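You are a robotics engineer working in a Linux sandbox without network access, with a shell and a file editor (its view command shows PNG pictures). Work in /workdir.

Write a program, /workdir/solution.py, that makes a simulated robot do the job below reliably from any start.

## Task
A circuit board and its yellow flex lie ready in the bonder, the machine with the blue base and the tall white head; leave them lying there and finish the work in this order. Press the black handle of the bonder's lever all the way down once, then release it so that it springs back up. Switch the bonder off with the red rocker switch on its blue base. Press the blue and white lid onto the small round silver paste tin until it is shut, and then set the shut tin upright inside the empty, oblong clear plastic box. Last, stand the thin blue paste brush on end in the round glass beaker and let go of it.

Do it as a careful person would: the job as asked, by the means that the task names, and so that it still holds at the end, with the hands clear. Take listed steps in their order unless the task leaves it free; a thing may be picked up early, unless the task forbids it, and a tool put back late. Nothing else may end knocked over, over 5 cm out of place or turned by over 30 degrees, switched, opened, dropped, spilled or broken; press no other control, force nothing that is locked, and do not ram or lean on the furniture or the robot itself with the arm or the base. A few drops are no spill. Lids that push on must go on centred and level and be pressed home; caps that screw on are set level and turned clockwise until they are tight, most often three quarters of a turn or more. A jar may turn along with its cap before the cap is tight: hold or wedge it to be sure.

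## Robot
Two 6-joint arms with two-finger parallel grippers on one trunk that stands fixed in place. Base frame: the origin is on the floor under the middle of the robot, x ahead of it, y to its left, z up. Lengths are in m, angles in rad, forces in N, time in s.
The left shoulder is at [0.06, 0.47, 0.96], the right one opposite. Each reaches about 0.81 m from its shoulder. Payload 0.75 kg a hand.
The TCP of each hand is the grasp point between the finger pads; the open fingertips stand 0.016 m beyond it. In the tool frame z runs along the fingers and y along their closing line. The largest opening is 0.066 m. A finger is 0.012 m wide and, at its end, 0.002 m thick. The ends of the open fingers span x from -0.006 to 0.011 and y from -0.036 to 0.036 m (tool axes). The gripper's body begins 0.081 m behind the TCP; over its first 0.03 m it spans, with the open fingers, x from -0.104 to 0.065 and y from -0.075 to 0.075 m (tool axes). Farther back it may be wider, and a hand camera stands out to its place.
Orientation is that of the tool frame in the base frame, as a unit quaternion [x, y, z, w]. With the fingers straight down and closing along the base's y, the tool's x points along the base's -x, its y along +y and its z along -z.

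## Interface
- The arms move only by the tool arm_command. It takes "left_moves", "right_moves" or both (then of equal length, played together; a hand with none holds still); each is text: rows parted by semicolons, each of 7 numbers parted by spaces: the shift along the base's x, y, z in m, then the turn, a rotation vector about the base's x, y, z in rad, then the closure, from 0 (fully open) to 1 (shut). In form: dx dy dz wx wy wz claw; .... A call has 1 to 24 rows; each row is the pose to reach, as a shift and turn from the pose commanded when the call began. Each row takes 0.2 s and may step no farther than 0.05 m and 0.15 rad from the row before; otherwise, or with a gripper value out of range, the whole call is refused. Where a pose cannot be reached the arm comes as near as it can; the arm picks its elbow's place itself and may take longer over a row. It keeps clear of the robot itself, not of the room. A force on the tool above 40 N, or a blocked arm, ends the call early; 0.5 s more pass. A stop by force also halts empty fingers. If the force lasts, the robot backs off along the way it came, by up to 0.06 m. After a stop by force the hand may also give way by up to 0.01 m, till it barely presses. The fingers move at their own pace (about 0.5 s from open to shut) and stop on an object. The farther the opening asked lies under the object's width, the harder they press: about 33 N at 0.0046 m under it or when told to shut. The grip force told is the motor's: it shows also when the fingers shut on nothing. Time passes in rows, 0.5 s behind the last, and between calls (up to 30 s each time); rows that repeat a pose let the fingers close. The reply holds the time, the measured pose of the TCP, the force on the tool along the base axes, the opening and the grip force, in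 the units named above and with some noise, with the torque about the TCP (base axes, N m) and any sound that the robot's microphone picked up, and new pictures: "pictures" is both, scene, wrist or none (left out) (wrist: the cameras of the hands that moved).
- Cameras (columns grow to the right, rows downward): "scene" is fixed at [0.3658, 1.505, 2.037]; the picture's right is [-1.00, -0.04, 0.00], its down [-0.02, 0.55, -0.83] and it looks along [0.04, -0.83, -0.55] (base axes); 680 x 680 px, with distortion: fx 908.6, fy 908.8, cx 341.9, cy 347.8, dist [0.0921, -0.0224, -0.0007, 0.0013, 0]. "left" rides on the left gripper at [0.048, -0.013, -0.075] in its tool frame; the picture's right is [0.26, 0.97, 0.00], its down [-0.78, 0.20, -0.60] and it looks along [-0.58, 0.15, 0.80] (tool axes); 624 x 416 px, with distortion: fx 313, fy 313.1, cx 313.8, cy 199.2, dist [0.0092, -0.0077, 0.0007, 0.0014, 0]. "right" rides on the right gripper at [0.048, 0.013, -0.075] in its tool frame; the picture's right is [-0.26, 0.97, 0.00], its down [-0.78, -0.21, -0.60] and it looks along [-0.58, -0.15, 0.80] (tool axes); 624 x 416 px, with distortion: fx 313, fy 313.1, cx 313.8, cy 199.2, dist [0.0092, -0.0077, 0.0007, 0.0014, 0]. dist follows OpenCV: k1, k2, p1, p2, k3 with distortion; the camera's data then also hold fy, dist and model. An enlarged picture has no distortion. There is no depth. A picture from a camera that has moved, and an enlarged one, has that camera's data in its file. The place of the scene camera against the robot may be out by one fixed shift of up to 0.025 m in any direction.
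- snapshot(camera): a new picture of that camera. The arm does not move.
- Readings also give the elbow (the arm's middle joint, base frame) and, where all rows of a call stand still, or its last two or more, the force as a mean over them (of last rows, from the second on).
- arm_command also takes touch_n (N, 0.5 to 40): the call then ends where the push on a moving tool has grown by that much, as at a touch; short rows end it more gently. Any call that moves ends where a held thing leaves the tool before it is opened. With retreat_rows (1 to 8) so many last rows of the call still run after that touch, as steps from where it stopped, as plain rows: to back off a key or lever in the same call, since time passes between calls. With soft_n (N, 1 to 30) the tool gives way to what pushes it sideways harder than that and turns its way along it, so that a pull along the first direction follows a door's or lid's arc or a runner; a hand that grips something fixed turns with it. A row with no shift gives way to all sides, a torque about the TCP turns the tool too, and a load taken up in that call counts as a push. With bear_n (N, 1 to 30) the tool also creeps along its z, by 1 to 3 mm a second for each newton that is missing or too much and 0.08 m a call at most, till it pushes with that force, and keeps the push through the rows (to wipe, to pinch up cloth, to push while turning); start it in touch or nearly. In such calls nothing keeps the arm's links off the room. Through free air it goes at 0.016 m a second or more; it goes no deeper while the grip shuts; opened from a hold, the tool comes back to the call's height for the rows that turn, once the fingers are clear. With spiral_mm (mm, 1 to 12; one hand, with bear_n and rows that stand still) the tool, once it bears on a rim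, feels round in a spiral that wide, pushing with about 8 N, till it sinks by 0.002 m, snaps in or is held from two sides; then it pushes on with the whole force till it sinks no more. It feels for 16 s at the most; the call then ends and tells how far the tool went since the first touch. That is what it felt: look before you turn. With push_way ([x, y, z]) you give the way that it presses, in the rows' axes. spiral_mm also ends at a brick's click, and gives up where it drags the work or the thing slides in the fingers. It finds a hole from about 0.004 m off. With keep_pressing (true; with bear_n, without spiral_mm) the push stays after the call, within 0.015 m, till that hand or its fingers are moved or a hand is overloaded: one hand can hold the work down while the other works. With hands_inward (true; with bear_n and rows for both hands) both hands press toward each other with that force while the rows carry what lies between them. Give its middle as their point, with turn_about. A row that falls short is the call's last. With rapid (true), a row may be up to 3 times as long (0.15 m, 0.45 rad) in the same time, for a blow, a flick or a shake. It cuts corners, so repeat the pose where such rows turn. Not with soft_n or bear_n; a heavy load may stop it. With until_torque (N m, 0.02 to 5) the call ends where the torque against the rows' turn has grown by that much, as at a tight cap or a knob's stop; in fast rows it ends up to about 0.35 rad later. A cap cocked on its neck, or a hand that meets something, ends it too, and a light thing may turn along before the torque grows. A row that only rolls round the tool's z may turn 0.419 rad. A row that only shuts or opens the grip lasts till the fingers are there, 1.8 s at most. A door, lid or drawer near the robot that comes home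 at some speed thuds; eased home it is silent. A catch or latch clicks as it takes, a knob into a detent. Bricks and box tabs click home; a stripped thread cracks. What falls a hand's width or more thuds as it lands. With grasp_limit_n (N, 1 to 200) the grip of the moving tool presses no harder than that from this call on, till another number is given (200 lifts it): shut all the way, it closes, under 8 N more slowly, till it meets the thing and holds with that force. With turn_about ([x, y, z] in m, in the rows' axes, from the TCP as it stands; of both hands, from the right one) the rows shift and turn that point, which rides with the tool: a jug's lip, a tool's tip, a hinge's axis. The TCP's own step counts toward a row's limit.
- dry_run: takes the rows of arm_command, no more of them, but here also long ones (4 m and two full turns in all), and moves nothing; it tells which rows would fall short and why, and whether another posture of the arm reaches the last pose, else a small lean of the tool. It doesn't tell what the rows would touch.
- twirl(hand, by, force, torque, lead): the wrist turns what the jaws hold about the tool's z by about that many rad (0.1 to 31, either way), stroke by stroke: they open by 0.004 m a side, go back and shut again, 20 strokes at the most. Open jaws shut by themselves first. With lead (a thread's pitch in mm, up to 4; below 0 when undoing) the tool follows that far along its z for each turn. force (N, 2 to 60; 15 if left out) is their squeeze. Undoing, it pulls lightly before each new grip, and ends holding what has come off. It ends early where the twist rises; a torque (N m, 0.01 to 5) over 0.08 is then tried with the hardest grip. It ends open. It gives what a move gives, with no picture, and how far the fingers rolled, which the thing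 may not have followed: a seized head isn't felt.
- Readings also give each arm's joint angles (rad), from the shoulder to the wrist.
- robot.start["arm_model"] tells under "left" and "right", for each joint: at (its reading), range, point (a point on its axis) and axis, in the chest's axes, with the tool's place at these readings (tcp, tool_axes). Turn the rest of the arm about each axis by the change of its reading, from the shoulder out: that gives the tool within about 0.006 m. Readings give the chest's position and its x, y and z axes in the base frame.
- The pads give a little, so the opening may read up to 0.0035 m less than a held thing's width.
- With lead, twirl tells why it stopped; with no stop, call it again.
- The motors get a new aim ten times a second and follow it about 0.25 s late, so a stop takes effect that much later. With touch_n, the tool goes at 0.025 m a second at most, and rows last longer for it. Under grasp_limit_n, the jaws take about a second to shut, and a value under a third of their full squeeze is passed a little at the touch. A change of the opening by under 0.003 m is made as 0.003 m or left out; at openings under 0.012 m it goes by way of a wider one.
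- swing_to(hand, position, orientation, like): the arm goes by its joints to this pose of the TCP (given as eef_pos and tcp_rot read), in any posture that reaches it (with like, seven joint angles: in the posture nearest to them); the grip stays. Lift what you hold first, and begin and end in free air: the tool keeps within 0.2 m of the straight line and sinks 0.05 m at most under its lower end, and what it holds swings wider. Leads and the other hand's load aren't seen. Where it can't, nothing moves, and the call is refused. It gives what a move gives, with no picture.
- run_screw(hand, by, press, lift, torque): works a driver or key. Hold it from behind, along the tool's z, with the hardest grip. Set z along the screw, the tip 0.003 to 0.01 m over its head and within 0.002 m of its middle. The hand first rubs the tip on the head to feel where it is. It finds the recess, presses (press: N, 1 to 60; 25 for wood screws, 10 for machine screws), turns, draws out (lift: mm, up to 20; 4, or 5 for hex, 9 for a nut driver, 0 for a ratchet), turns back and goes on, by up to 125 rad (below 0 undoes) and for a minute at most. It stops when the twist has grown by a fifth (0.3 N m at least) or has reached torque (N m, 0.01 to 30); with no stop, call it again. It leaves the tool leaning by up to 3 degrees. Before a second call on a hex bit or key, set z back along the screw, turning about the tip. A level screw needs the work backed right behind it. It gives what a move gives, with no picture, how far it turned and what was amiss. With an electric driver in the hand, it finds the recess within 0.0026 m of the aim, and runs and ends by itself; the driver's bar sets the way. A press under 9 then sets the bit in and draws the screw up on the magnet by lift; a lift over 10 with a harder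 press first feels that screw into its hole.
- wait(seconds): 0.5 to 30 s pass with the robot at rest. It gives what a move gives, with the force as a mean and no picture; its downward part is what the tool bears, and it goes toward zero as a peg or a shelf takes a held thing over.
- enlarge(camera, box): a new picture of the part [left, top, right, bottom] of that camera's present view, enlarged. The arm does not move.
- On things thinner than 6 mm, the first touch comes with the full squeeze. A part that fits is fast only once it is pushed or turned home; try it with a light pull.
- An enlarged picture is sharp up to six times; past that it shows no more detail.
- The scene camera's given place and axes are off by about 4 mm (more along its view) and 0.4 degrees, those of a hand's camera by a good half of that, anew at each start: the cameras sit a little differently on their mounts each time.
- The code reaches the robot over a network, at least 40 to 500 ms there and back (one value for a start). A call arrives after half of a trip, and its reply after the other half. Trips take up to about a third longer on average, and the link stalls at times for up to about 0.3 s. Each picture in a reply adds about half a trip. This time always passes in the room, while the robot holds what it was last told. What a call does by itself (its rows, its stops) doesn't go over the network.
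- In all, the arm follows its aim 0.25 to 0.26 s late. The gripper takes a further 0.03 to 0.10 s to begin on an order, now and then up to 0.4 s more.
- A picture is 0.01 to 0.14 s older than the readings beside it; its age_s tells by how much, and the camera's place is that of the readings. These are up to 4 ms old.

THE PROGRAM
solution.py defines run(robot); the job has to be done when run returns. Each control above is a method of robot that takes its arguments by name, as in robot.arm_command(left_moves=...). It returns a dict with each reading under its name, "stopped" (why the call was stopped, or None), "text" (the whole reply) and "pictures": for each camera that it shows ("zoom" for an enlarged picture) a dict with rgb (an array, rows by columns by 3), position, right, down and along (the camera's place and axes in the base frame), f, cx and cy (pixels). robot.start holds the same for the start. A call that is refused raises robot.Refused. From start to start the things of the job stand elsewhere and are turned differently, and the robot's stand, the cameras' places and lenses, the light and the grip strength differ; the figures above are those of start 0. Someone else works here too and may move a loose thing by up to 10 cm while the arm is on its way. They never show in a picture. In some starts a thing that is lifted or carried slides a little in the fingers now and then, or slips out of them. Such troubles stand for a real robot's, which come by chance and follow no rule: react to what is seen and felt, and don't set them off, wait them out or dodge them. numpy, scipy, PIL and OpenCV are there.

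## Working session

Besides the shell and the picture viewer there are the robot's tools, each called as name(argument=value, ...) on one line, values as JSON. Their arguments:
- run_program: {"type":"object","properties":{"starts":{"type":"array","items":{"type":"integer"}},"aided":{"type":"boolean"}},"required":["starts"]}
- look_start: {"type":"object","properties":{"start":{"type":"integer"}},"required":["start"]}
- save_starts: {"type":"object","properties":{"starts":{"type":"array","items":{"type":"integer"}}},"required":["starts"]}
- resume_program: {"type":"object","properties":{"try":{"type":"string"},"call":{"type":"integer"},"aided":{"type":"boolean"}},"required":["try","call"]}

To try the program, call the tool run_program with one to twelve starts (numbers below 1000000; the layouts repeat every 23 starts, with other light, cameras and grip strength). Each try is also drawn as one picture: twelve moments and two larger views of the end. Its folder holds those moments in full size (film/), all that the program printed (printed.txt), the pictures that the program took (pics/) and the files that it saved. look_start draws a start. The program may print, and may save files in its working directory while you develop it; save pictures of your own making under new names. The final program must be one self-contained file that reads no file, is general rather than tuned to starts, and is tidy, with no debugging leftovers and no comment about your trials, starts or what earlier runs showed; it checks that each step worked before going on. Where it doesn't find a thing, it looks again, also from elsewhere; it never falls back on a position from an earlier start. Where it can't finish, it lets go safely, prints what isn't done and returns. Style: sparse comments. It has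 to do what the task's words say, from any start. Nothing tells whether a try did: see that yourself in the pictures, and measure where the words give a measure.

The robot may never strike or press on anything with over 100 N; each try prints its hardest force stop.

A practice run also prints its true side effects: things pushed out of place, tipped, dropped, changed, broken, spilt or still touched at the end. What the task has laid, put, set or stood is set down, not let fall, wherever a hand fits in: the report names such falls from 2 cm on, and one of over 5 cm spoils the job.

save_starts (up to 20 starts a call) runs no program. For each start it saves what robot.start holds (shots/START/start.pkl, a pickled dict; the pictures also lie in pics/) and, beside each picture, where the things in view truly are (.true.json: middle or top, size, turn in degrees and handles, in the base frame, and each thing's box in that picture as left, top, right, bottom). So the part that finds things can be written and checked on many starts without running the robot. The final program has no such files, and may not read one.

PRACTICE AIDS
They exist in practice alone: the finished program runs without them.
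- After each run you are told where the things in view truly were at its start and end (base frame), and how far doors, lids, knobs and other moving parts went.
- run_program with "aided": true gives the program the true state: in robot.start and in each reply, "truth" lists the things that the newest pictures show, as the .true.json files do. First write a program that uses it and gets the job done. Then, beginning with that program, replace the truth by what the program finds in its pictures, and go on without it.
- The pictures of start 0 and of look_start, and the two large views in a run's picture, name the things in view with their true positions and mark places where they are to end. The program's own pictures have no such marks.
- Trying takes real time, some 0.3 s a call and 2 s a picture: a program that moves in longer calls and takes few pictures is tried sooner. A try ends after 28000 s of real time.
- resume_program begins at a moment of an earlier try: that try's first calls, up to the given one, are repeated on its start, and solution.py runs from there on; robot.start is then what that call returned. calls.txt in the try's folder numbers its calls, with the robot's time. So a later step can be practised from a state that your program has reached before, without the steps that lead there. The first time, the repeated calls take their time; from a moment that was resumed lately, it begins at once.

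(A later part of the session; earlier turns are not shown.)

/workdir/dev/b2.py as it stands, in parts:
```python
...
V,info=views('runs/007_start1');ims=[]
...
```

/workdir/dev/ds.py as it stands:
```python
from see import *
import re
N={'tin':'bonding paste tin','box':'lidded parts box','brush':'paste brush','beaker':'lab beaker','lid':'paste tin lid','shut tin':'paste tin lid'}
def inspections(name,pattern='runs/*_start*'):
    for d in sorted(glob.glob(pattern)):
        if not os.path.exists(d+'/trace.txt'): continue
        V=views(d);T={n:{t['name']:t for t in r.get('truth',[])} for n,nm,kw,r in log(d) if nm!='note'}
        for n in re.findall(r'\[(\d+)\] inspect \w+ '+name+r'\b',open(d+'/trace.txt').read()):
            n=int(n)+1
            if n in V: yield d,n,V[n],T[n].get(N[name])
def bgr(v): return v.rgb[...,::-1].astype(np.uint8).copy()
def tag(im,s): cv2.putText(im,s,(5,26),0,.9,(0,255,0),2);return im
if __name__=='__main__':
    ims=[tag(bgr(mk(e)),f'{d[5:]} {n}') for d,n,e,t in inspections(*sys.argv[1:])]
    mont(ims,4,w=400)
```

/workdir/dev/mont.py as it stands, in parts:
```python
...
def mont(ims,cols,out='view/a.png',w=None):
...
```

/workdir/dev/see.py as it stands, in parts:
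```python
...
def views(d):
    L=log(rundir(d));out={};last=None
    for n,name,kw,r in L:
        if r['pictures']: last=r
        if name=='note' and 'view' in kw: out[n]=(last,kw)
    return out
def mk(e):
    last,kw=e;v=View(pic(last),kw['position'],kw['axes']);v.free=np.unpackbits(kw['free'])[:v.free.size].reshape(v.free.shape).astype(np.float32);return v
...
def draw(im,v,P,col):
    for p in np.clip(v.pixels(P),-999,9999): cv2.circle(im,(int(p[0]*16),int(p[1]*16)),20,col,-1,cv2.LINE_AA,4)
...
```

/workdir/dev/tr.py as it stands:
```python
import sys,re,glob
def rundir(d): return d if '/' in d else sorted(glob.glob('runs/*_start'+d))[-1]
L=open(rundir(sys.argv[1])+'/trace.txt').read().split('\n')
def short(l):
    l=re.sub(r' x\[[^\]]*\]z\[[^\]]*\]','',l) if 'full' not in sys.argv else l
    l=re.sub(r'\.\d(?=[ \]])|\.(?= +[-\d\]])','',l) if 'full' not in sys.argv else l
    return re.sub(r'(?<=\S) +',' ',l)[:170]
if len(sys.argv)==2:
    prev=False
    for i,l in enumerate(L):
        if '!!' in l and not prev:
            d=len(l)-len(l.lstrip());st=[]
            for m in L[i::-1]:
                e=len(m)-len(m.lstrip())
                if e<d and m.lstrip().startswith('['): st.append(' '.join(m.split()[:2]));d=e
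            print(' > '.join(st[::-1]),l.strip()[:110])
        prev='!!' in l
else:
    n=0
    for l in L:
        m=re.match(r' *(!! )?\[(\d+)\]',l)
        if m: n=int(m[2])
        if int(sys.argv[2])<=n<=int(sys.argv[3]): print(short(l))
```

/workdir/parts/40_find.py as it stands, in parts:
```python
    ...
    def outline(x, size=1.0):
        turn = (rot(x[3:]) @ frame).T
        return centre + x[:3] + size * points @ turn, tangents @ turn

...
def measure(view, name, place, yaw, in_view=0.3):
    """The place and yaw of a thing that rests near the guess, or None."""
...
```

run_program(starts=[12,14,8,9,11,13], aided=true)

```text
start 12: the program ran to its end; ended at 320 s after 175 calls; force stops 0; side effects: none; picture: runs/013_start12/film.png
truly, at the start (base frame, m): bonder lever middle [0.588, 0.165, 1.205], turned to -0.0 degrees (shut 0.0, open 62.0); bonder heater switch middle [0.575, 0.44, 0.906], turned to 9.0 degrees (shut -9.0, open 9.0); bonding paste tin middle [0.451, 0.161, 0.858], turned -146.0 degrees; chip box top [0.446, 0.347, 0.854], turned 77.0 degrees; paste brush middle [0.419, -0.099, 0.855], turned -4.0 degrees; lab beaker middle [0.41, -0.187, 0.897], turned 56.0 degrees; lidded parts box middle [0.446, 0.347, 0.88], turned 77.0 degrees; heat tape roll middle [0.39, 0.61, 0.855], turned -90.0 degrees; test button middle [0.606, -0.425, 0.894], slid to -0.0 (shut 0.0, open 0.003); clear tape roll middle [0.39, 0.73, 0.856], turned -90.0 degrees; curled end of the flex middle [0.512, 0.651, 0.851], turned to 1.3 degrees (shut 0.0, open 80.0); middle of the flex middle [0.525, 0.65, 0.85], turned to 0.0 degrees (shut 0.0, open 80.0); driver flex middle [0.538, 0.649, 0.85], turned 175.0 degrees; bonder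 head middle [0.66, 0.25, 1.021], slid to 0.0 (shut 0.0, open 0.043)
truly, at the end (base frame, m): bonder lever middle [0.588, 0.165, 1.205], turned to -0.0 degrees (shut 0.0, open 62.0); bonder heater switch middle [0.575, 0.44, 0.906], turned to -9.0 degrees (shut -9.0, open 9.0); chip box top [0.446, 0.347, 0.854], turned 77.0 degrees; paste brush middle [0.419, -0.099, 0.855], turned -4.0 degrees; lab beaker middle [0.41, -0.187, 0.897], turned 56.0 degrees; lidded parts box middle [0.446, 0.347, 0.88], turned 77.0 degrees; paste tin lid middle [0.446, 0.346, 0.869], turned -10.0 degrees; heat tape roll middle [0.39, 0.61, 0.855], turned -90.0 degrees; test button middle [0.606, -0.425, 0.894], slid to -0.0 (shut 0.0, open 0.003); clear tape roll middle [0.39, 0.73, 0.856], turned -90.0 degrees; bonder head middle [0.66, 0.25, 1.021], slid to 0.0 (shut 0.0, open 0.043)
truly, parts that move: bonder lever turns from 0 (shut) to 62 (open) degrees: -0 at the start, -0 to 62 on the way, -0 at the end; bonder heater switch turns from -9 (shut) to 9 (open) degrees: 9 at the start, -9 to 9 on the way, -9 at the end; test button slides from 0 (shut) to 3 (open) mm: -0 at the start, -0 to -0 on the way, -0 at the end; curled end of the flex turns from 0 (shut) to 80 (open) degrees: 1.3 at the start, 1.3 to 1.3 on the way, 1.3 at the end; middle of the flex turns from 0 (shut) to 80 (open) degrees: 0 at the start, 0 to 0 on the way, 0 at the end; bonder head slides from 0 (shut) to 43 (open) mm: 0 at the start, 0 to 43 on the way, 0 at the end; preheater dial turns from 0 (shut) to 270 (open) degrees: 0 at the start, 0 to 0 on the way, 0 at the end; tester lid turns from 0 (shut) to 100 (open) degrees: 100 at the start, 100 to 100 on the way, 100 at the end
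Trouble: the brush is not where it was
Trouble: the brush is not where it was
Trouble: the brush is not where it was
Trouble: the brush is not where it was
Trouble: the brush is not where it was
Not done: stand the brush in the beaker

start 14: the program ran to its end; ended at 304 s after 170 calls; force stops 0; side effects: none; picture: runs/013_start14/film.png
truly, at the start (base frame, m): bonder lever middle [0.638, 0.165, 1.205], turned to -0.0 degrees (shut 0.0, open 62.0); bonder heater switch middle [0.625, 0.44, 0.906], turned to 9.0 degrees (shut -9.0, open 9.0); bonding paste tin middle [0.499, 0.151, 0.858], turned -140.0 degrees; chip box top [0.468, 0.304, 0.854], turned 5.0 degrees; paste brush middle [0.456, 0.023, 0.855], turned 177.0 degrees; lab beaker middle [0.5, -0.3, 0.897], turned -66.0 degrees; heat tape roll middle [0.44, 0.61, 0.855], turned -90.0 degrees; lidded parts box middle [0.468, 0.304, 0.88], turned 5.0 degrees; clear tape roll middle [0.44, 0.73, 0.856], turned -90.0 degrees; curled end of the flex middle [0.562, 0.651, 0.851], turned to 1.3 degrees (shut 0.0, open 80.0); test button middle [0.656, -0.425, 0.894], slid to -0.0 (shut 0.0, open 0.003)
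truly, at the end (base frame, m): bonder lever middle [0.638, 0.165, 1.205], turned to -0.0 degrees (shut 0.0, open 62.0); bonder heater switch middle [0.625, 0.44, 0.906], turned to -9.0 degrees (shut -9.0, open 9.0); bonding paste tin middle [0.47, 0.304, 0.862], turned 172.0 degrees; chip box top [0.468, 0.304, 0.854], turned 5.0 degrees; paste brush middle [0.504, -0.272, 0.95], turned 83.0 degrees; lab beaker middle [0.5, -0.3, 0.897], turned -66.0 degrees; heat tape roll middle [0.44, 0.61, 0.855], turned -90.0 degrees; lidded parts box middle [0.468, 0.304, 0.88], turned 5.0 degrees; paste tin lid middle [0.47, 0.304, 0.869], turned -92.0 degrees; clear tape roll middle [0.44, 0.73, 0.856], turned -90.0 degrees; test button middle [0.656, -0.425, 0.894], slid to -0.0 (shut 0.0, open 0.003)
truly, parts that move: bonder lever turns from 0 (shut) to 62 (open) degrees: -0 at the start, -0 to 62 on the way, -0 at the end; bonder heater switch turns from -9 (shut) to 9 (open) degrees: 9 at the start, -9 to 9 on the way, -9 at the end; curled end of the flex turns from 0 (shut) to 80 (open) degrees: 1.3 at the start, 1.3 to 1.3 on the way, 1.3 at the end; test button slides from 0 (shut) to 3 (open) mm: -0 at the start, -0 to -0 on the way, -0 at the end; preheater dial turns from 0 (shut) to 270 (open) degrees: 0 at the start, 0 to 0 on the way, 0 at the end; tester power switch turns from -9 (shut) to 9 (open) degrees: -9 at the start, -9 to -9 on the way, -9 at the end; bonder head slides from 0 (shut) to 43 (open) mm: 0 at the start, 0 to 43 on the way, 0 at the end; hot bar slides from 0 (shut) to 3 (open) mm: -0 at the start, -0 to 0.9 on the way, -0 at the end
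All steps are done.

start 8: the program ran to its end; ended at 868 s after 513 calls; force stops 0; side effects: none; picture: runs/013_start8/film.png
truly, at the start (base frame, m): bonder lever middle [0.588, 0.165, 1.205], turned to -0.0 degrees (shut 0.0, open 62.0); bonder heater switch middle [0.575, 0.44, 0.906], turned to 9.0 degrees (shut -9.0, open 9.0); bonding paste tin middle [0.491, 0.2, 0.858], turned -88.0 degrees; chip box top [0.435, 0.368, 0.854], turned 178.0 degrees; paste brush middle [0.347, -0.079, 0.855], turned 87.0 degrees; lab beaker middle [0.427, -0.263, 0.897], turned -158.0 degrees; lidded parts box middle [0.435, 0.368, 0.88], turned 178.0 degrees; heat tape roll middle [0.39, 0.61, 0.855], turned -90.0 degrees; test button middle [0.606, -0.425, 0.894], slid to -0.0 (shut 0.0, open 0.003); clear tape roll middle [0.39, 0.73, 0.856], turned -90.0 degrees; curled end of the flex middle [0.512, 0.651, 0.851], turned to 1.3 degrees (shut 0.0, open 80.0); middle of the flex middle [0.525, 0.65, 0.85], turned to 0.0 degrees (shut 0.0, open 80.0); driver flex middle [0.538, 0.649, 0.85], turned 175.0 degrees; bonder head middle [0.66, 0.25, 1.021], slid to 0.0 (shut 0.0, open 0.043)
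truly, at the end (base frame, m): bonder lever middle [0.588, 0.165, 1.205], turned to -0.0 degrees (shut 0.0, open 62.0); bonder heater switch middle [0.575, 0.44, 0.906], turned to -9.0 degrees (shut -9.0, open 9.0); chip box top [0.435, 0.368, 0.854], turned 178.0 degrees; paste brush middle [0.426, -0.23, 0.95], turned 85.0 degrees; lab beaker middle [0.425, -0.259, 0.897], turned -158.0 degrees; lidded parts box middle [0.435, 0.368, 0.88], turned 178.0 degrees; paste tin lid middle [0.439, 0.369, 0.869], turned 177.0 degrees; heat tape roll middle [0.39, 0.61, 0.855], turned -90.0 degrees; test button middle [0.606, -0.425, 0.894], slid to -0.0 (shut 0.0, open 0.003); clear tape roll middle [0.39, 0.73, 0.856], turned -90.0 degrees; curled end of the flex middle [0.512, 0.651, 0.851], turned to 1.3 degrees (shut 0.0, open 80.0); middle of the flex middle [0.525, 0.65, 0.85], turned to 0.0 degrees (shut 0.0, open 80.0); driver flex middle [0.538, 0.649, 0.85], turned 175.0 degrees; bonder head middle [0.66, 0.25, 1.021], slid to 0.0 (shut 0.0, open 0.043)
truly, parts that move: bonder lever turns from 0 (shut) to 62 (open) degrees: -0 at the start, -0 to 62 on the way, -0 at the end; bonder heater switch turns from -9 (shut) to 9 (open) degrees: 9 at the start, -9 to 9 on the way, -9 at the end; test button slides from 0 (shut) to 3 (open) mm: -0 at the start, -0 to -0 on the way, -0 at the end; curled end of the flex turns from 0 (shut) to 80 (open) degrees: 1.3 at the start, 1.3 to 1.3 on the way, 1.3 at the end; middle of the flex turns from 0 (shut) to 80 (open) degrees: 0 at the start, 0 to 0 on the way, 0 at the end; bonder head slides from 0 (shut) to 43 (open) mm: 0 at the start, 0 to 43 on the way, 0 at the end; preheater dial turns from 0 (shut) to 270 (open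) degrees: 0 at the start, 0 to 0 on the way, 0 at the end; tester lid turns from 0 (shut) to 100 (open) degrees: 100 at the start, 100 to 100 on the way, 100 at the end
Trouble: the brush and the beaker are not seen together
Trouble: the brush and the beaker are not seen together
Trouble: the brush and the beaker are not seen together
Trouble: the brush and the beaker are not seen together
All steps are done.

start 9: the program ran to its end; ended at 546 s after 304 calls; force stops 0; side effects: none; picture: runs/013_start9/film.png
truly, at the start (base frame, m): bonder lever middle [0.588, 0.165, 1.205], turned to -0.0 degrees (shut 0.0, open 62.0); bonder heater switch middle [0.575, 0.44, 0.906], turned to 9.0 degrees (shut -9.0, open 9.0); bonding paste tin middle [0.487, 0.095, 0.858], turned -51.0 degrees; chip box top [0.418, 0.34, 0.854], turned -103.0 degrees; paste brush middle [0.405, -0.028, 0.855], turned 96.0 degrees; lab beaker middle [0.485, -0.167, 0.897], turned 93.0 degrees; lidded parts box middle [0.418, 0.34, 0.88], turned -103.0 degrees; heat tape roll middle [0.39, 0.61, 0.855], turned -90.0 degrees; test button middle [0.606, -0.425, 0.894], slid to -0.0 (shut 0.0, open 0.003); clear tape roll middle [0.39, 0.73, 0.856], turned -90.0 degrees; curled end of the flex middle [0.512, 0.651, 0.851], turned to 1.3 degrees (shut 0.0, open 80.0); middle of the flex middle [0.525, 0.65, 0.85], turned to 0.0 degrees (shut 0.0, open 80.0); driver flex middle [0.538, 0.649, 0.85], turned 175.0 degrees
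truly, at the end (base frame, m): bonder lever middle [0.588, 0.165, 1.205], turned to -0.0 degrees (shut 0.0, open 62.0); bonder heater switch middle [0.575, 0.44, 0.906], turned to -9.0 degrees (shut -9.0, open 9.0); bonding paste tin middle [0.459, 0.031, 0.858], turned -74.0 degrees; chip box top [0.418, 0.34, 0.854], turned -103.0 degrees; paste brush middle [0.405, -0.028, 0.855], turned 96.0 degrees; lab beaker middle [0.485, -0.167, 0.897], turned 93.0 degrees; lidded parts box middle [0.418, 0.34, 0.88], turned -103.0 degrees; heat tape roll middle [0.39, 0.61, 0.855], turned -90.0 degrees; test button middle [0.606, -0.425, 0.894], slid to -0.0 (shut 0.0, open 0.003)
truly, parts that move: bonder lever turns from 0 (shut) to 62 (open) degrees: -0 at the start, -0 to 62 on the way, -0 at the end; bonder heater switch turns from -9 (shut) to 9 (open) degrees: 9 at the start, -9 to 9 on the way, -9 at the end; test button slides from 0 (shut) to 3 (open) mm: -0 at the start, -0 to -0 on the way, -0 at the end; curled end of the flex turns from 0 (shut) to 80 (open) degrees: 1.3 at the start, 1.3 to 1.3 on the way, 1.3 at the end; middle of the flex turns from 0 (shut) to 80 (open) degrees: 0 at the start, 0 to 0 on the way, 0 at the end; preheater dial turns from 0 (shut) to 270 (open) degrees: 0 at the start, 0 to 0 on the way, 0 at the end; tester lid turns from 0 (shut) to 100 (open) degrees: 100 at the start, 100 to 100 on the way, 100 at the end; tester power switch turns from -9 (shut) to 9 (open) degrees: -9 at the start, -9 to -9 on the way, -9 at the end
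Trouble: the tin is not where it was
Trouble: the tin is not to be found
Trouble: the tin is not to be found
Trouble: the tin is not to be found
Trouble: the tin is not to be found
Not done: shut the tin; set the tin in the box; stand the brush in the beaker

start 11: the program ran to its end; ended at 354 s after 184 calls; force stops 0; side effects: none; picture: runs/013_start11/film.png
truly, at the start (base frame, m): bonder lever middle [0.588, 0.165, 1.205], turned to -0.0 degrees (shut 0.0, open 62.0); bonder heater switch middle [0.575, 0.44, 0.906], turned to 9.0 degrees (shut -9.0, open 9.0); bonding paste tin middle [0.486, 0.101, 0.858], turned -127.0 degrees; chip box top [0.473, 0.36, 0.854], turned 93.0 degrees; paste brush middle [0.394, 0.001, 0.855], turned -98.0 degrees; lab beaker middle [0.467, -0.261, 0.897], turned 123.0 degrees; heat tape roll middle [0.39, 0.61, 0.855], turned -90.0 degrees; lidded parts box middle [0.473, 0.36, 0.88], turned 93.0 degrees; test button middle [0.606, -0.425, 0.894], slid to -0.0 (shut 0.0, open 0.003); clear tape roll middle [0.39, 0.73, 0.856], turned -90.0 degrees; curled end of the flex middle [0.512, 0.651, 0.851], turned to 1.3 degrees (shut 0.0, open 80.0); middle of the flex middle [0.525, 0.65, 0.85], turned to 0.0 degrees (shut 0.0, open 80.0); driver flex middle [0.538, 0.649, 0.85], turned 175.0 degrees; bonder head middle [0.66, 0.25, 1.021], slid to 0.0 (shut 0.0, open 0.043)
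truly, at the end (base frame, m): bonder lever middle [0.588, 0.165, 1.205], turned to -0.0 degrees (shut 0.0, open 62.0); bonder heater switch middle [0.575, 0.44, 0.906], turned to -9.0 degrees (shut -9.0, open 9.0); chip box top [0.473, 0.36, 0.854], turned 93.0 degrees; paste brush middle [0.471, -0.231, 0.951], turned 79.0 degrees; lab beaker middle [0.467, -0.262, 0.897], turned 123.0 degrees; heat tape roll middle [0.39, 0.61, 0.855], turned -90.0 degrees; lidded parts box middle [0.473, 0.36, 0.88], turned 93.0 degrees; paste tin lid middle [0.473, 0.359, 0.869], turned 85.0 degrees; test button middle [0.606, -0.425, 0.894], slid to -0.0 (shut 0.0, open 0.003); bonder head middle [0.66, 0.25, 1.021], slid to 0.0 (shut 0.0, open 0.043)
truly, parts that move: bonder lever turns from 0 (shut) to 62 (open) degrees: -0 at the start, -0 to 62 on the way, -0 at the end; bonder heater switch turns from -9 (shut) to 9 (open) degrees: 9 at the start, -9 to 9 on the way, -9 at the end; test button slides from 0 (shut) to 3 (open) mm: -0 at the start, -0 to -0 on the way, -0 at the end; curled end of the flex turns from 0 (shut) to 80 (open) degrees: 1.3 at the start, 1.3 to 1.3 on the way, 1.3 at the end; middle of the flex turns from 0 (shut) to 80 (open) degrees: 0 at the start, 0 to 0 on the way, 0 at the end; bonder head slides from 0 (shut) to 43 (open) mm: 0 at the start, 0 to 43 on the way, 0 at the end; preheater dial turns from 0 (shut) to 270 (open) degrees: 0 at the start, 0 to 0 on the way, 0 at the end; tester lid turns from 0 (shut) to 100 (open) degrees: 100 at the start, 100 to 100 on the way, 100 at the end
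All steps are done.

start 13: the program ran to its end; ended at 343 s after 206 calls; force stops 0; side effects: none; picture: runs/013_start13/film.png
truly, at the start (base frame, m): bonder lever middle [0.588, 0.165, 1.205], turned to -0.0 degrees (shut 0.0, open 62.0); bonder heater switch middle [0.575, 0.44, 0.906], turned to 9.0 degrees (shut -9.0, open 9.0); bonding paste tin middle [0.418, 0.146, 0.858], turned -69.0 degrees; chip box top [0.451, 0.304, 0.854], turned -61.0 degrees; paste brush middle [0.4, -0.034, 0.855], turned 93.0 degrees; lab beaker middle [0.444, -0.28, 0.897], turned 86.0 degrees; heat tape roll middle [0.39, 0.61, 0.855], turned -90.0 degrees; lidded parts box middle [0.451, 0.304, 0.88], turned -61.0 degrees; test button middle [0.606, -0.425, 0.894], slid to -0.0 (shut 0.0, open 0.003); clear tape roll middle [0.39, 0.73, 0.856], turned -90.0 degrees; curled end of the flex middle [0.512, 0.651, 0.851], turned to 1.3 degrees (shut 0.0, open 80.0); middle of the flex middle [0.525, 0.65, 0.85], turned to 0.0 degrees (shut 0.0, open 80.0); driver flex middle [0.538, 0.649, 0.85], turned 175.0 degrees; bonder head middle [0.66, 0.25, 1.021], slid to 0.0 (shut 0.0, open 0.043)
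truly, at the end (base frame, m): bonder lever middle [0.588, 0.165, 1.205], turned to -0.0 degrees (shut 0.0, open 62.0); bonder heater switch middle [0.575, 0.44, 0.906], turned to -9.0 degrees (shut -9.0, open 9.0); chip box top [0.451, 0.304, 0.854], turned -61.0 degrees; paste brush middle [0.443, -0.248, 0.951], turned 82.0 degrees; lab beaker middle [0.444, -0.28, 0.897], turned 86.0 degrees; lidded parts box middle [0.451, 0.304, 0.88], turned -61.0 degrees; paste tin lid middle [0.45, 0.301, 0.869], turned 64.0 degrees; test button middle [0.606, -0.425, 0.894], slid to -0.0 (shut 0.0, open 0.003); bonder head middle [0.66, 0.25, 1.021], slid to 0.0 (shut 0.0, open 0.043)
truly, parts that move: bonder lever turns from 0 (shut) to 62 (open) degrees: -0 at the start, -0 to 62 on the way, -0 at the end; bonder heater switch turns from -9 (shut) to 9 (open) degrees: 9 at the start, -9 to 9 on the way, -9 at the end; test button slides from 0 (shut) to 3 (open) mm: -0 at the start, -0 to -0 on the way, -0 at the end; curled end of the flex turns from 0 (shut) to 80 (open) degrees: 1.3 at the start, 1.3 to 1.3 on the way, 1.3 at the end; middle of the flex turns from 0 (shut) to 80 (open) degrees: 0 at the start, 0 to 0 on the way, 0 at the end; bonder head slides from 0 (shut) to 43 (open) mm: 0 at the start, 0 to 43 on the way, 0 at the end; preheater dial turns from 0 (shut) to 270 (open) degrees: 0 at the start, 0 to 0 on the way, 0 at the end; tester lid turns from 0 (shut) to 100 (open) degrees: 100 at the start, 100 to 100 on the way, 100 at the end
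All steps are done.
```

```bash
cd /workdir; python3 dev/tr.py 12 | head -20; python3 dev/tr.py 9 | head -30; python3 dev/tr.py 8 | head -30
```

```text
[138] stand_brush > [138] fetch > [142] pick > [145] inspect !! [146] Trouble('the brush is not where it was')
[146] stand_brush > [146] fetch > [149] pick > [152] inspect !! [153] Trouble('the brush is not where it was')
[153] stand_brush > [153] fetch > [156] pick > [159] inspect !! [160] Trouble('the brush is not where it was')
[160] stand_brush > [160] fetch > [163] pick > [166] inspect !! [167] Trouble('the brush is not where it was')
[167] stand_brush > [167] fetch > [170] pick > [173] inspect !! [174] Trouble('the brush is not where it was')
[61] shut_tin > [112] bring > [113] still_there > [113] inspect !! [114] Trouble('the tin is not where it was')
[61] shut_tin > [112] bring > [115] look_past_load !! [121] Trouble('the tin is not where it was')
[127] shut_tin > [127] fetch > [127] find_missing > [127] find !! [171] Trouble('the tin is not to be found')
[171] shut_tin > [171] fetch > [171] find_missing > [171] find !! [215] Trouble('the tin is not to be found')
[215] shut_tin > [215] fetch > [215] find_missing > [215] find !! [259] Trouble('the tin is not to be found')
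[259] shut_tin > [259] fetch > [259] find_missing > [259] find !! [303] Trouble('the tin is not to be found')
[141] stand_brush > [165] watch_brush > [168] see_beaker > [168] still_there > [168] inspect !! [169] Trouble('the beaker is not where it was')
[141] stand_brush > [172] watch_brush > [176] see_beaker > [176] still_there > [176] inspect !! [177] Trouble('the beaker is not where it was')
[141] stand_brush > [180] watch_brush > [181] see_beaker > [181] still_there > [181] inspect !! [182] Trouble('the beaker is not where it was')
[141] stand_brush > [180] watch_brush > [181] see_beaker > [182] still_there > [182] inspect !! [183] Trouble('the beaker is not where it was')
[141] stand_brush > [180] watch_brush > [188] see_beaker > [188] still_there > [188] inspect !! [189] Trouble('the beaker is not where it was')
[141] stand_brush > [180] watch_brush > [188] see_beaker > [189] still_there > [189] inspect !! [190] Trouble('the beaker is not where it was')
[141] stand_brush > [180] watch_brush > [195] see_beaker > [195] still_there > [195] inspect !! [196] Trouble('the beaker is not where it was')
[141] stand_brush > [180] watch_brush > [195] see_beaker > [196] still_there > [196] inspect !! [197] Trouble('the beaker is not where it was')
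[141] stand_brush > [180] watch_brush > [202] see_beaker > [202] still_there > [202] inspect !! [203] Trouble('the beaker is not where it was')
[141] stand_brush > [180] watch_brush > [202] see_beaker > [203] still_there > [203] inspect !! [204] Trouble('the beaker is not where it was')
[141] stand_brush > [180] watch_brush !! [206] Trouble('the brush and the beaker are not seen together')
[218] stand_brush > [250] watch_brush > [253] see_beaker > [253] still_there > [253] inspect !! [254] Trouble('the beaker is not where it was')
[218] stand_brush > [250] watch_brush > [253] see_beaker > [254] still_there > [254] inspect !! [255] Trouble('the beaker is not where it was')
[218] stand_brush > [250] watch_brush > [260] see_beaker > [260] still_there > [260] inspect !! [261] Trouble('the beaker is not where it was')
[218] stand_brush > [265] watch_brush > [269] see_beaker > [269] still_there > [269] inspect !! [270] Trouble('the beaker is not where it was')
[218] stand_brush > [273] watch_brush > [274] see_beaker > [274] still_there > [274] inspect !! [275] Trouble('the beaker is not where it was')
[218] stand_brush > [273] watch_brush > [274] see_beaker > [275] still_there > [275] inspect !! [276] Trouble('the beaker is not where it was')
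[218] stand_brush > [273] watch_brush > [281] see_beaker > [281] still_there > [281] inspect !! [282] Trouble('the beaker is not where it was')
[218] stand_brush > [273] watch_brush > [281] see_beaker > [282] still_there > [282] inspect !! [283] Trouble('the beaker is not where it was')
[218] stand_brush > [273] watch_brush > [288] see_beaker > [288] still_there > [288] inspect !! [289] Trouble('the beaker is not where it was')
[218] stand_brush > [273] watch_brush > [288] see_beaker > [289] still_there > [289] inspect !! [290] Trouble('the beaker is not where it was')
[218] stand_brush > [273] watch_brush > [295] see_beaker > [295] still_there > [295] inspect !! [296] Trouble('the beaker is not where it was')
[218] stand_brush > [273] watch_brush > [295] see_beaker > [296] still_there > [296] inspect !! [297] Trouble('the beaker is not where it was')
[218] stand_brush > [273] watch_brush !! [299] Trouble('the brush and the beaker are not seen together')
[309] stand_brush > [337] watch_brush > [340] see_beaker > [340] still_there > [340] inspect !! [341] Trouble('the beaker is not where it was')
[309] stand_brush > [337] watch_brush > [340] see_beaker > [341] still_there > [341] inspect !! [342] Trouble('the beaker is not where it was')
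[309] stand_brush > [337] watch_brush > [347] see_beaker > [347] still_there > [347] inspect !! [348] Trouble('the beaker is not where it was')
[309] stand_brush > [337] watch_brush > [347] see_beaker > [348] still_there > [348] inspect !! [349] Trouble('the beaker is not where it was')
[309] stand_brush > [337] watch_brush > [354] see_beaker > [354] still_there > [354] inspect !! [355] Trouble('the beaker is not where it was')
[309] stand_brush > [358] watch_brush > [359] see_beaker > [359] still_there > [359] inspect !! [360] Trouble('the beaker is not where it was')
```

```bash
cd /workdir && python3 dev/see.py 8:165-206
```

```text
(no output)
```

View /workdir/view/a.png

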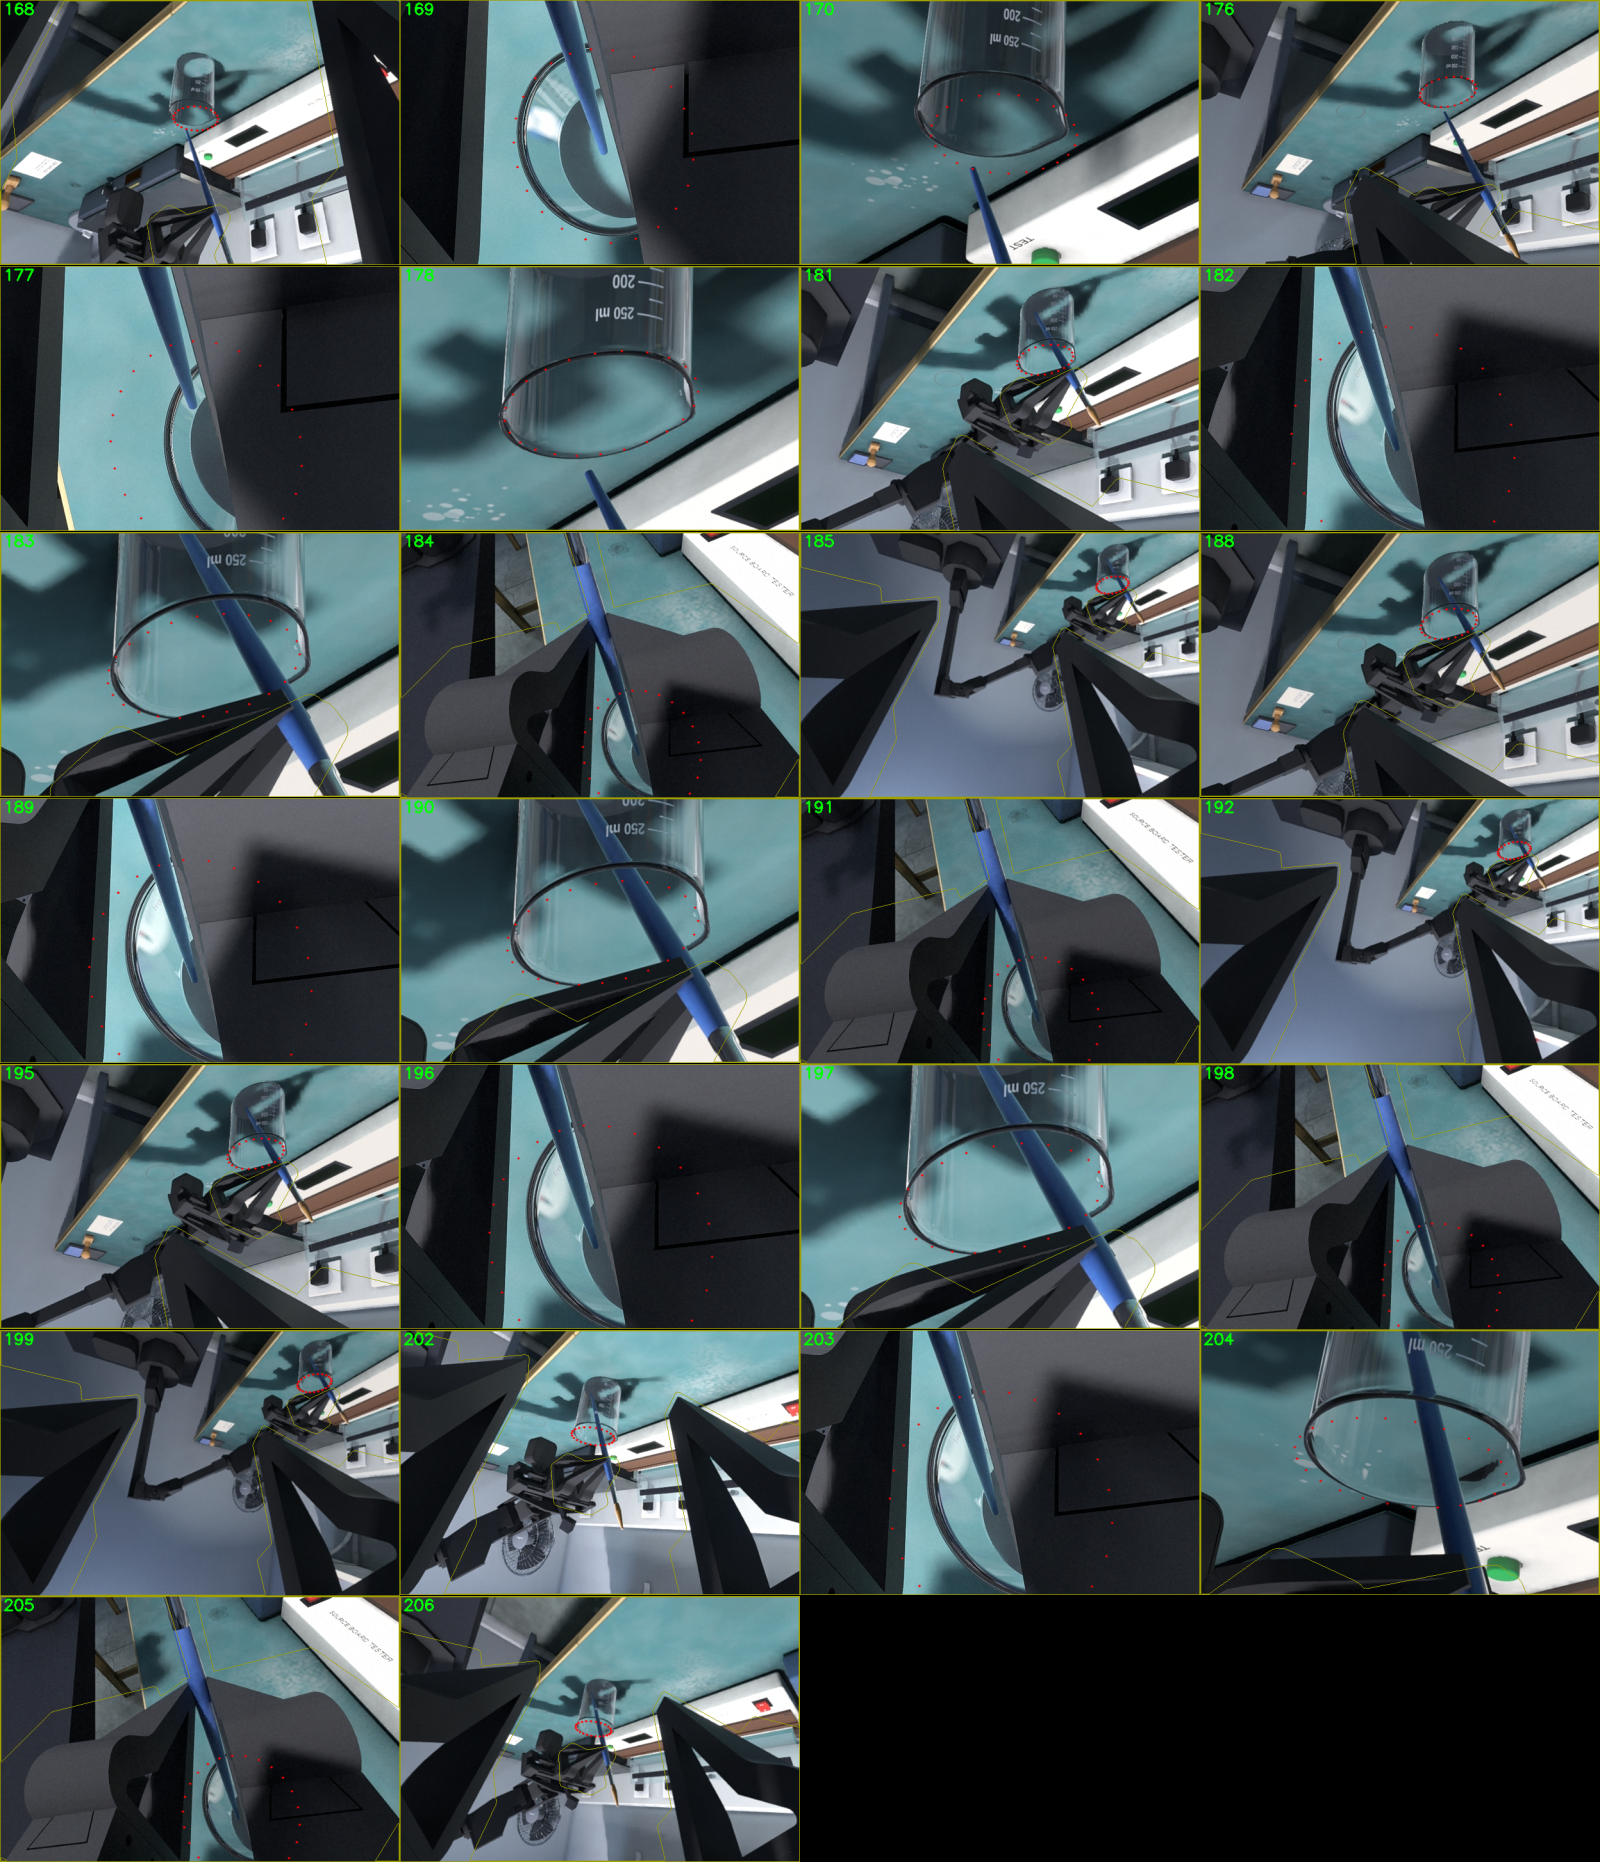

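```bash
cd /workdir && cat > dev/t_bk2.py <<'E'
from ds import *
import see
fo=see.fit_outline;last=[0]
def spy(view,image,outline,*a,**k):
    r=fo(view,image,outline,*a,**k);last[:]=[r,outline(r[0])[0]];return r
see.fit_outline=spy
ims=[]
for a in sys.argv[1:]:
  d,ns=a.split(':');V=views(d)
  for n in map(int,ns.split(',')):
    e=V[n];v=mk(e);p,y=e[1]['things']['beaker'];best=None
    for nudge in np.vstack([0*Z,np.eye(3),-np.eye(3)])*.008:
        see.measure(v,'beaker',p+nudge,y)
        if best is None or last[0][1]>best[0][1]: best=list(last)+[nudge]
    im=bgr(v);draw(im,v,best[1],(0,0,255));print(n,(best[0][0][:3]+best[2])*1000,best[0][1:]);ims.append(im)
mont(ims,2,w=780)
E
python3 dev/t_bk2.py 8:170,183,190,204
```

```text
170 [-16.68  10.42   1.43] (np.float64(0.6111111111111112), np.float64(1.0))
183 [-1.66  4.18 -3.97] (np.float64(0.5138888888888888), np.float64(1.0))
190 [-0.58  3.43 -4.35] (np.float64(0.5138888888888888), np.float64(1.0))
204 [ 3.94 -1.51 -9.91] (np.float64(0.5277777777777778), np.float64(1.0))
```

View /workdir/view/a.png

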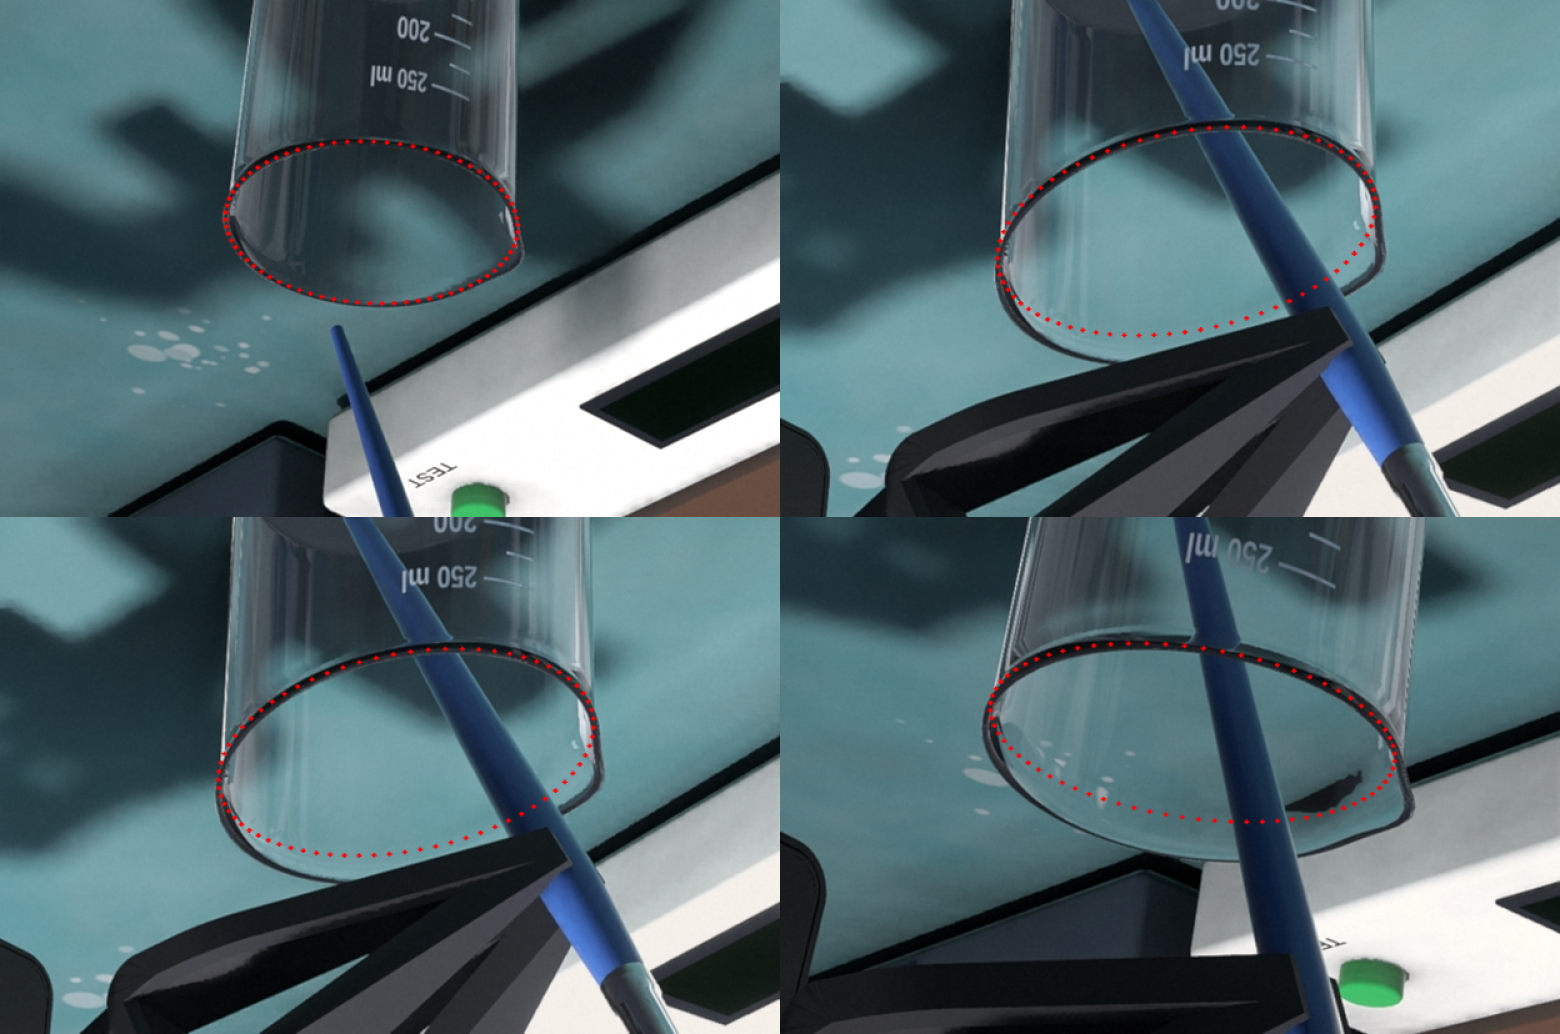

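```bash
cd /workdir && python3 dev/see.py 12:138-146 9:112-135; python3 dev/tr.py 12 138 147 | cut -c1-200
```

```text
 [138] tin_in_box
  -> True
[138] stand_brush
 [138] fetch brush .
  [138] find_missing
  [138] find brush
   [138] travel left q0.00,-0.34,1.58,-0.03,1.85,-0.02
   [139] travel right q0.63,0.10,1.71,0.46,1.08,-1.14
   [141] survey . brush
    -> (shut tin brush)
   [141] inspect right brush
    -> ([426 -98 849 ] -0.040)
   -> ([426 -98 849 ] -0.040)
  [142] pick right brush ([72 0 16 ]) (([426 -98 884 ]) ([426 -98 849 ]))
   [143] travel right q0.71,0.89,0.66,0.00,1.59,0.75
   [145] survey .
    -> ()
   [145] inspect right brush 0.200
    !! [146] Trouble('the brush is not where it was')
   !! [146] Trouble('the brush is not where it was')
  !! [146] Trouble('the brush is not where it was')
 !! [146] Trouble('the brush is not where it was')
[146] recover
[146] stand_brush
 [146] fetch brush .
  [146] find_missing
  [146] find brush
   [146] travel right q0.81,0.67,0.70,0.00,1.78,-0.79
```

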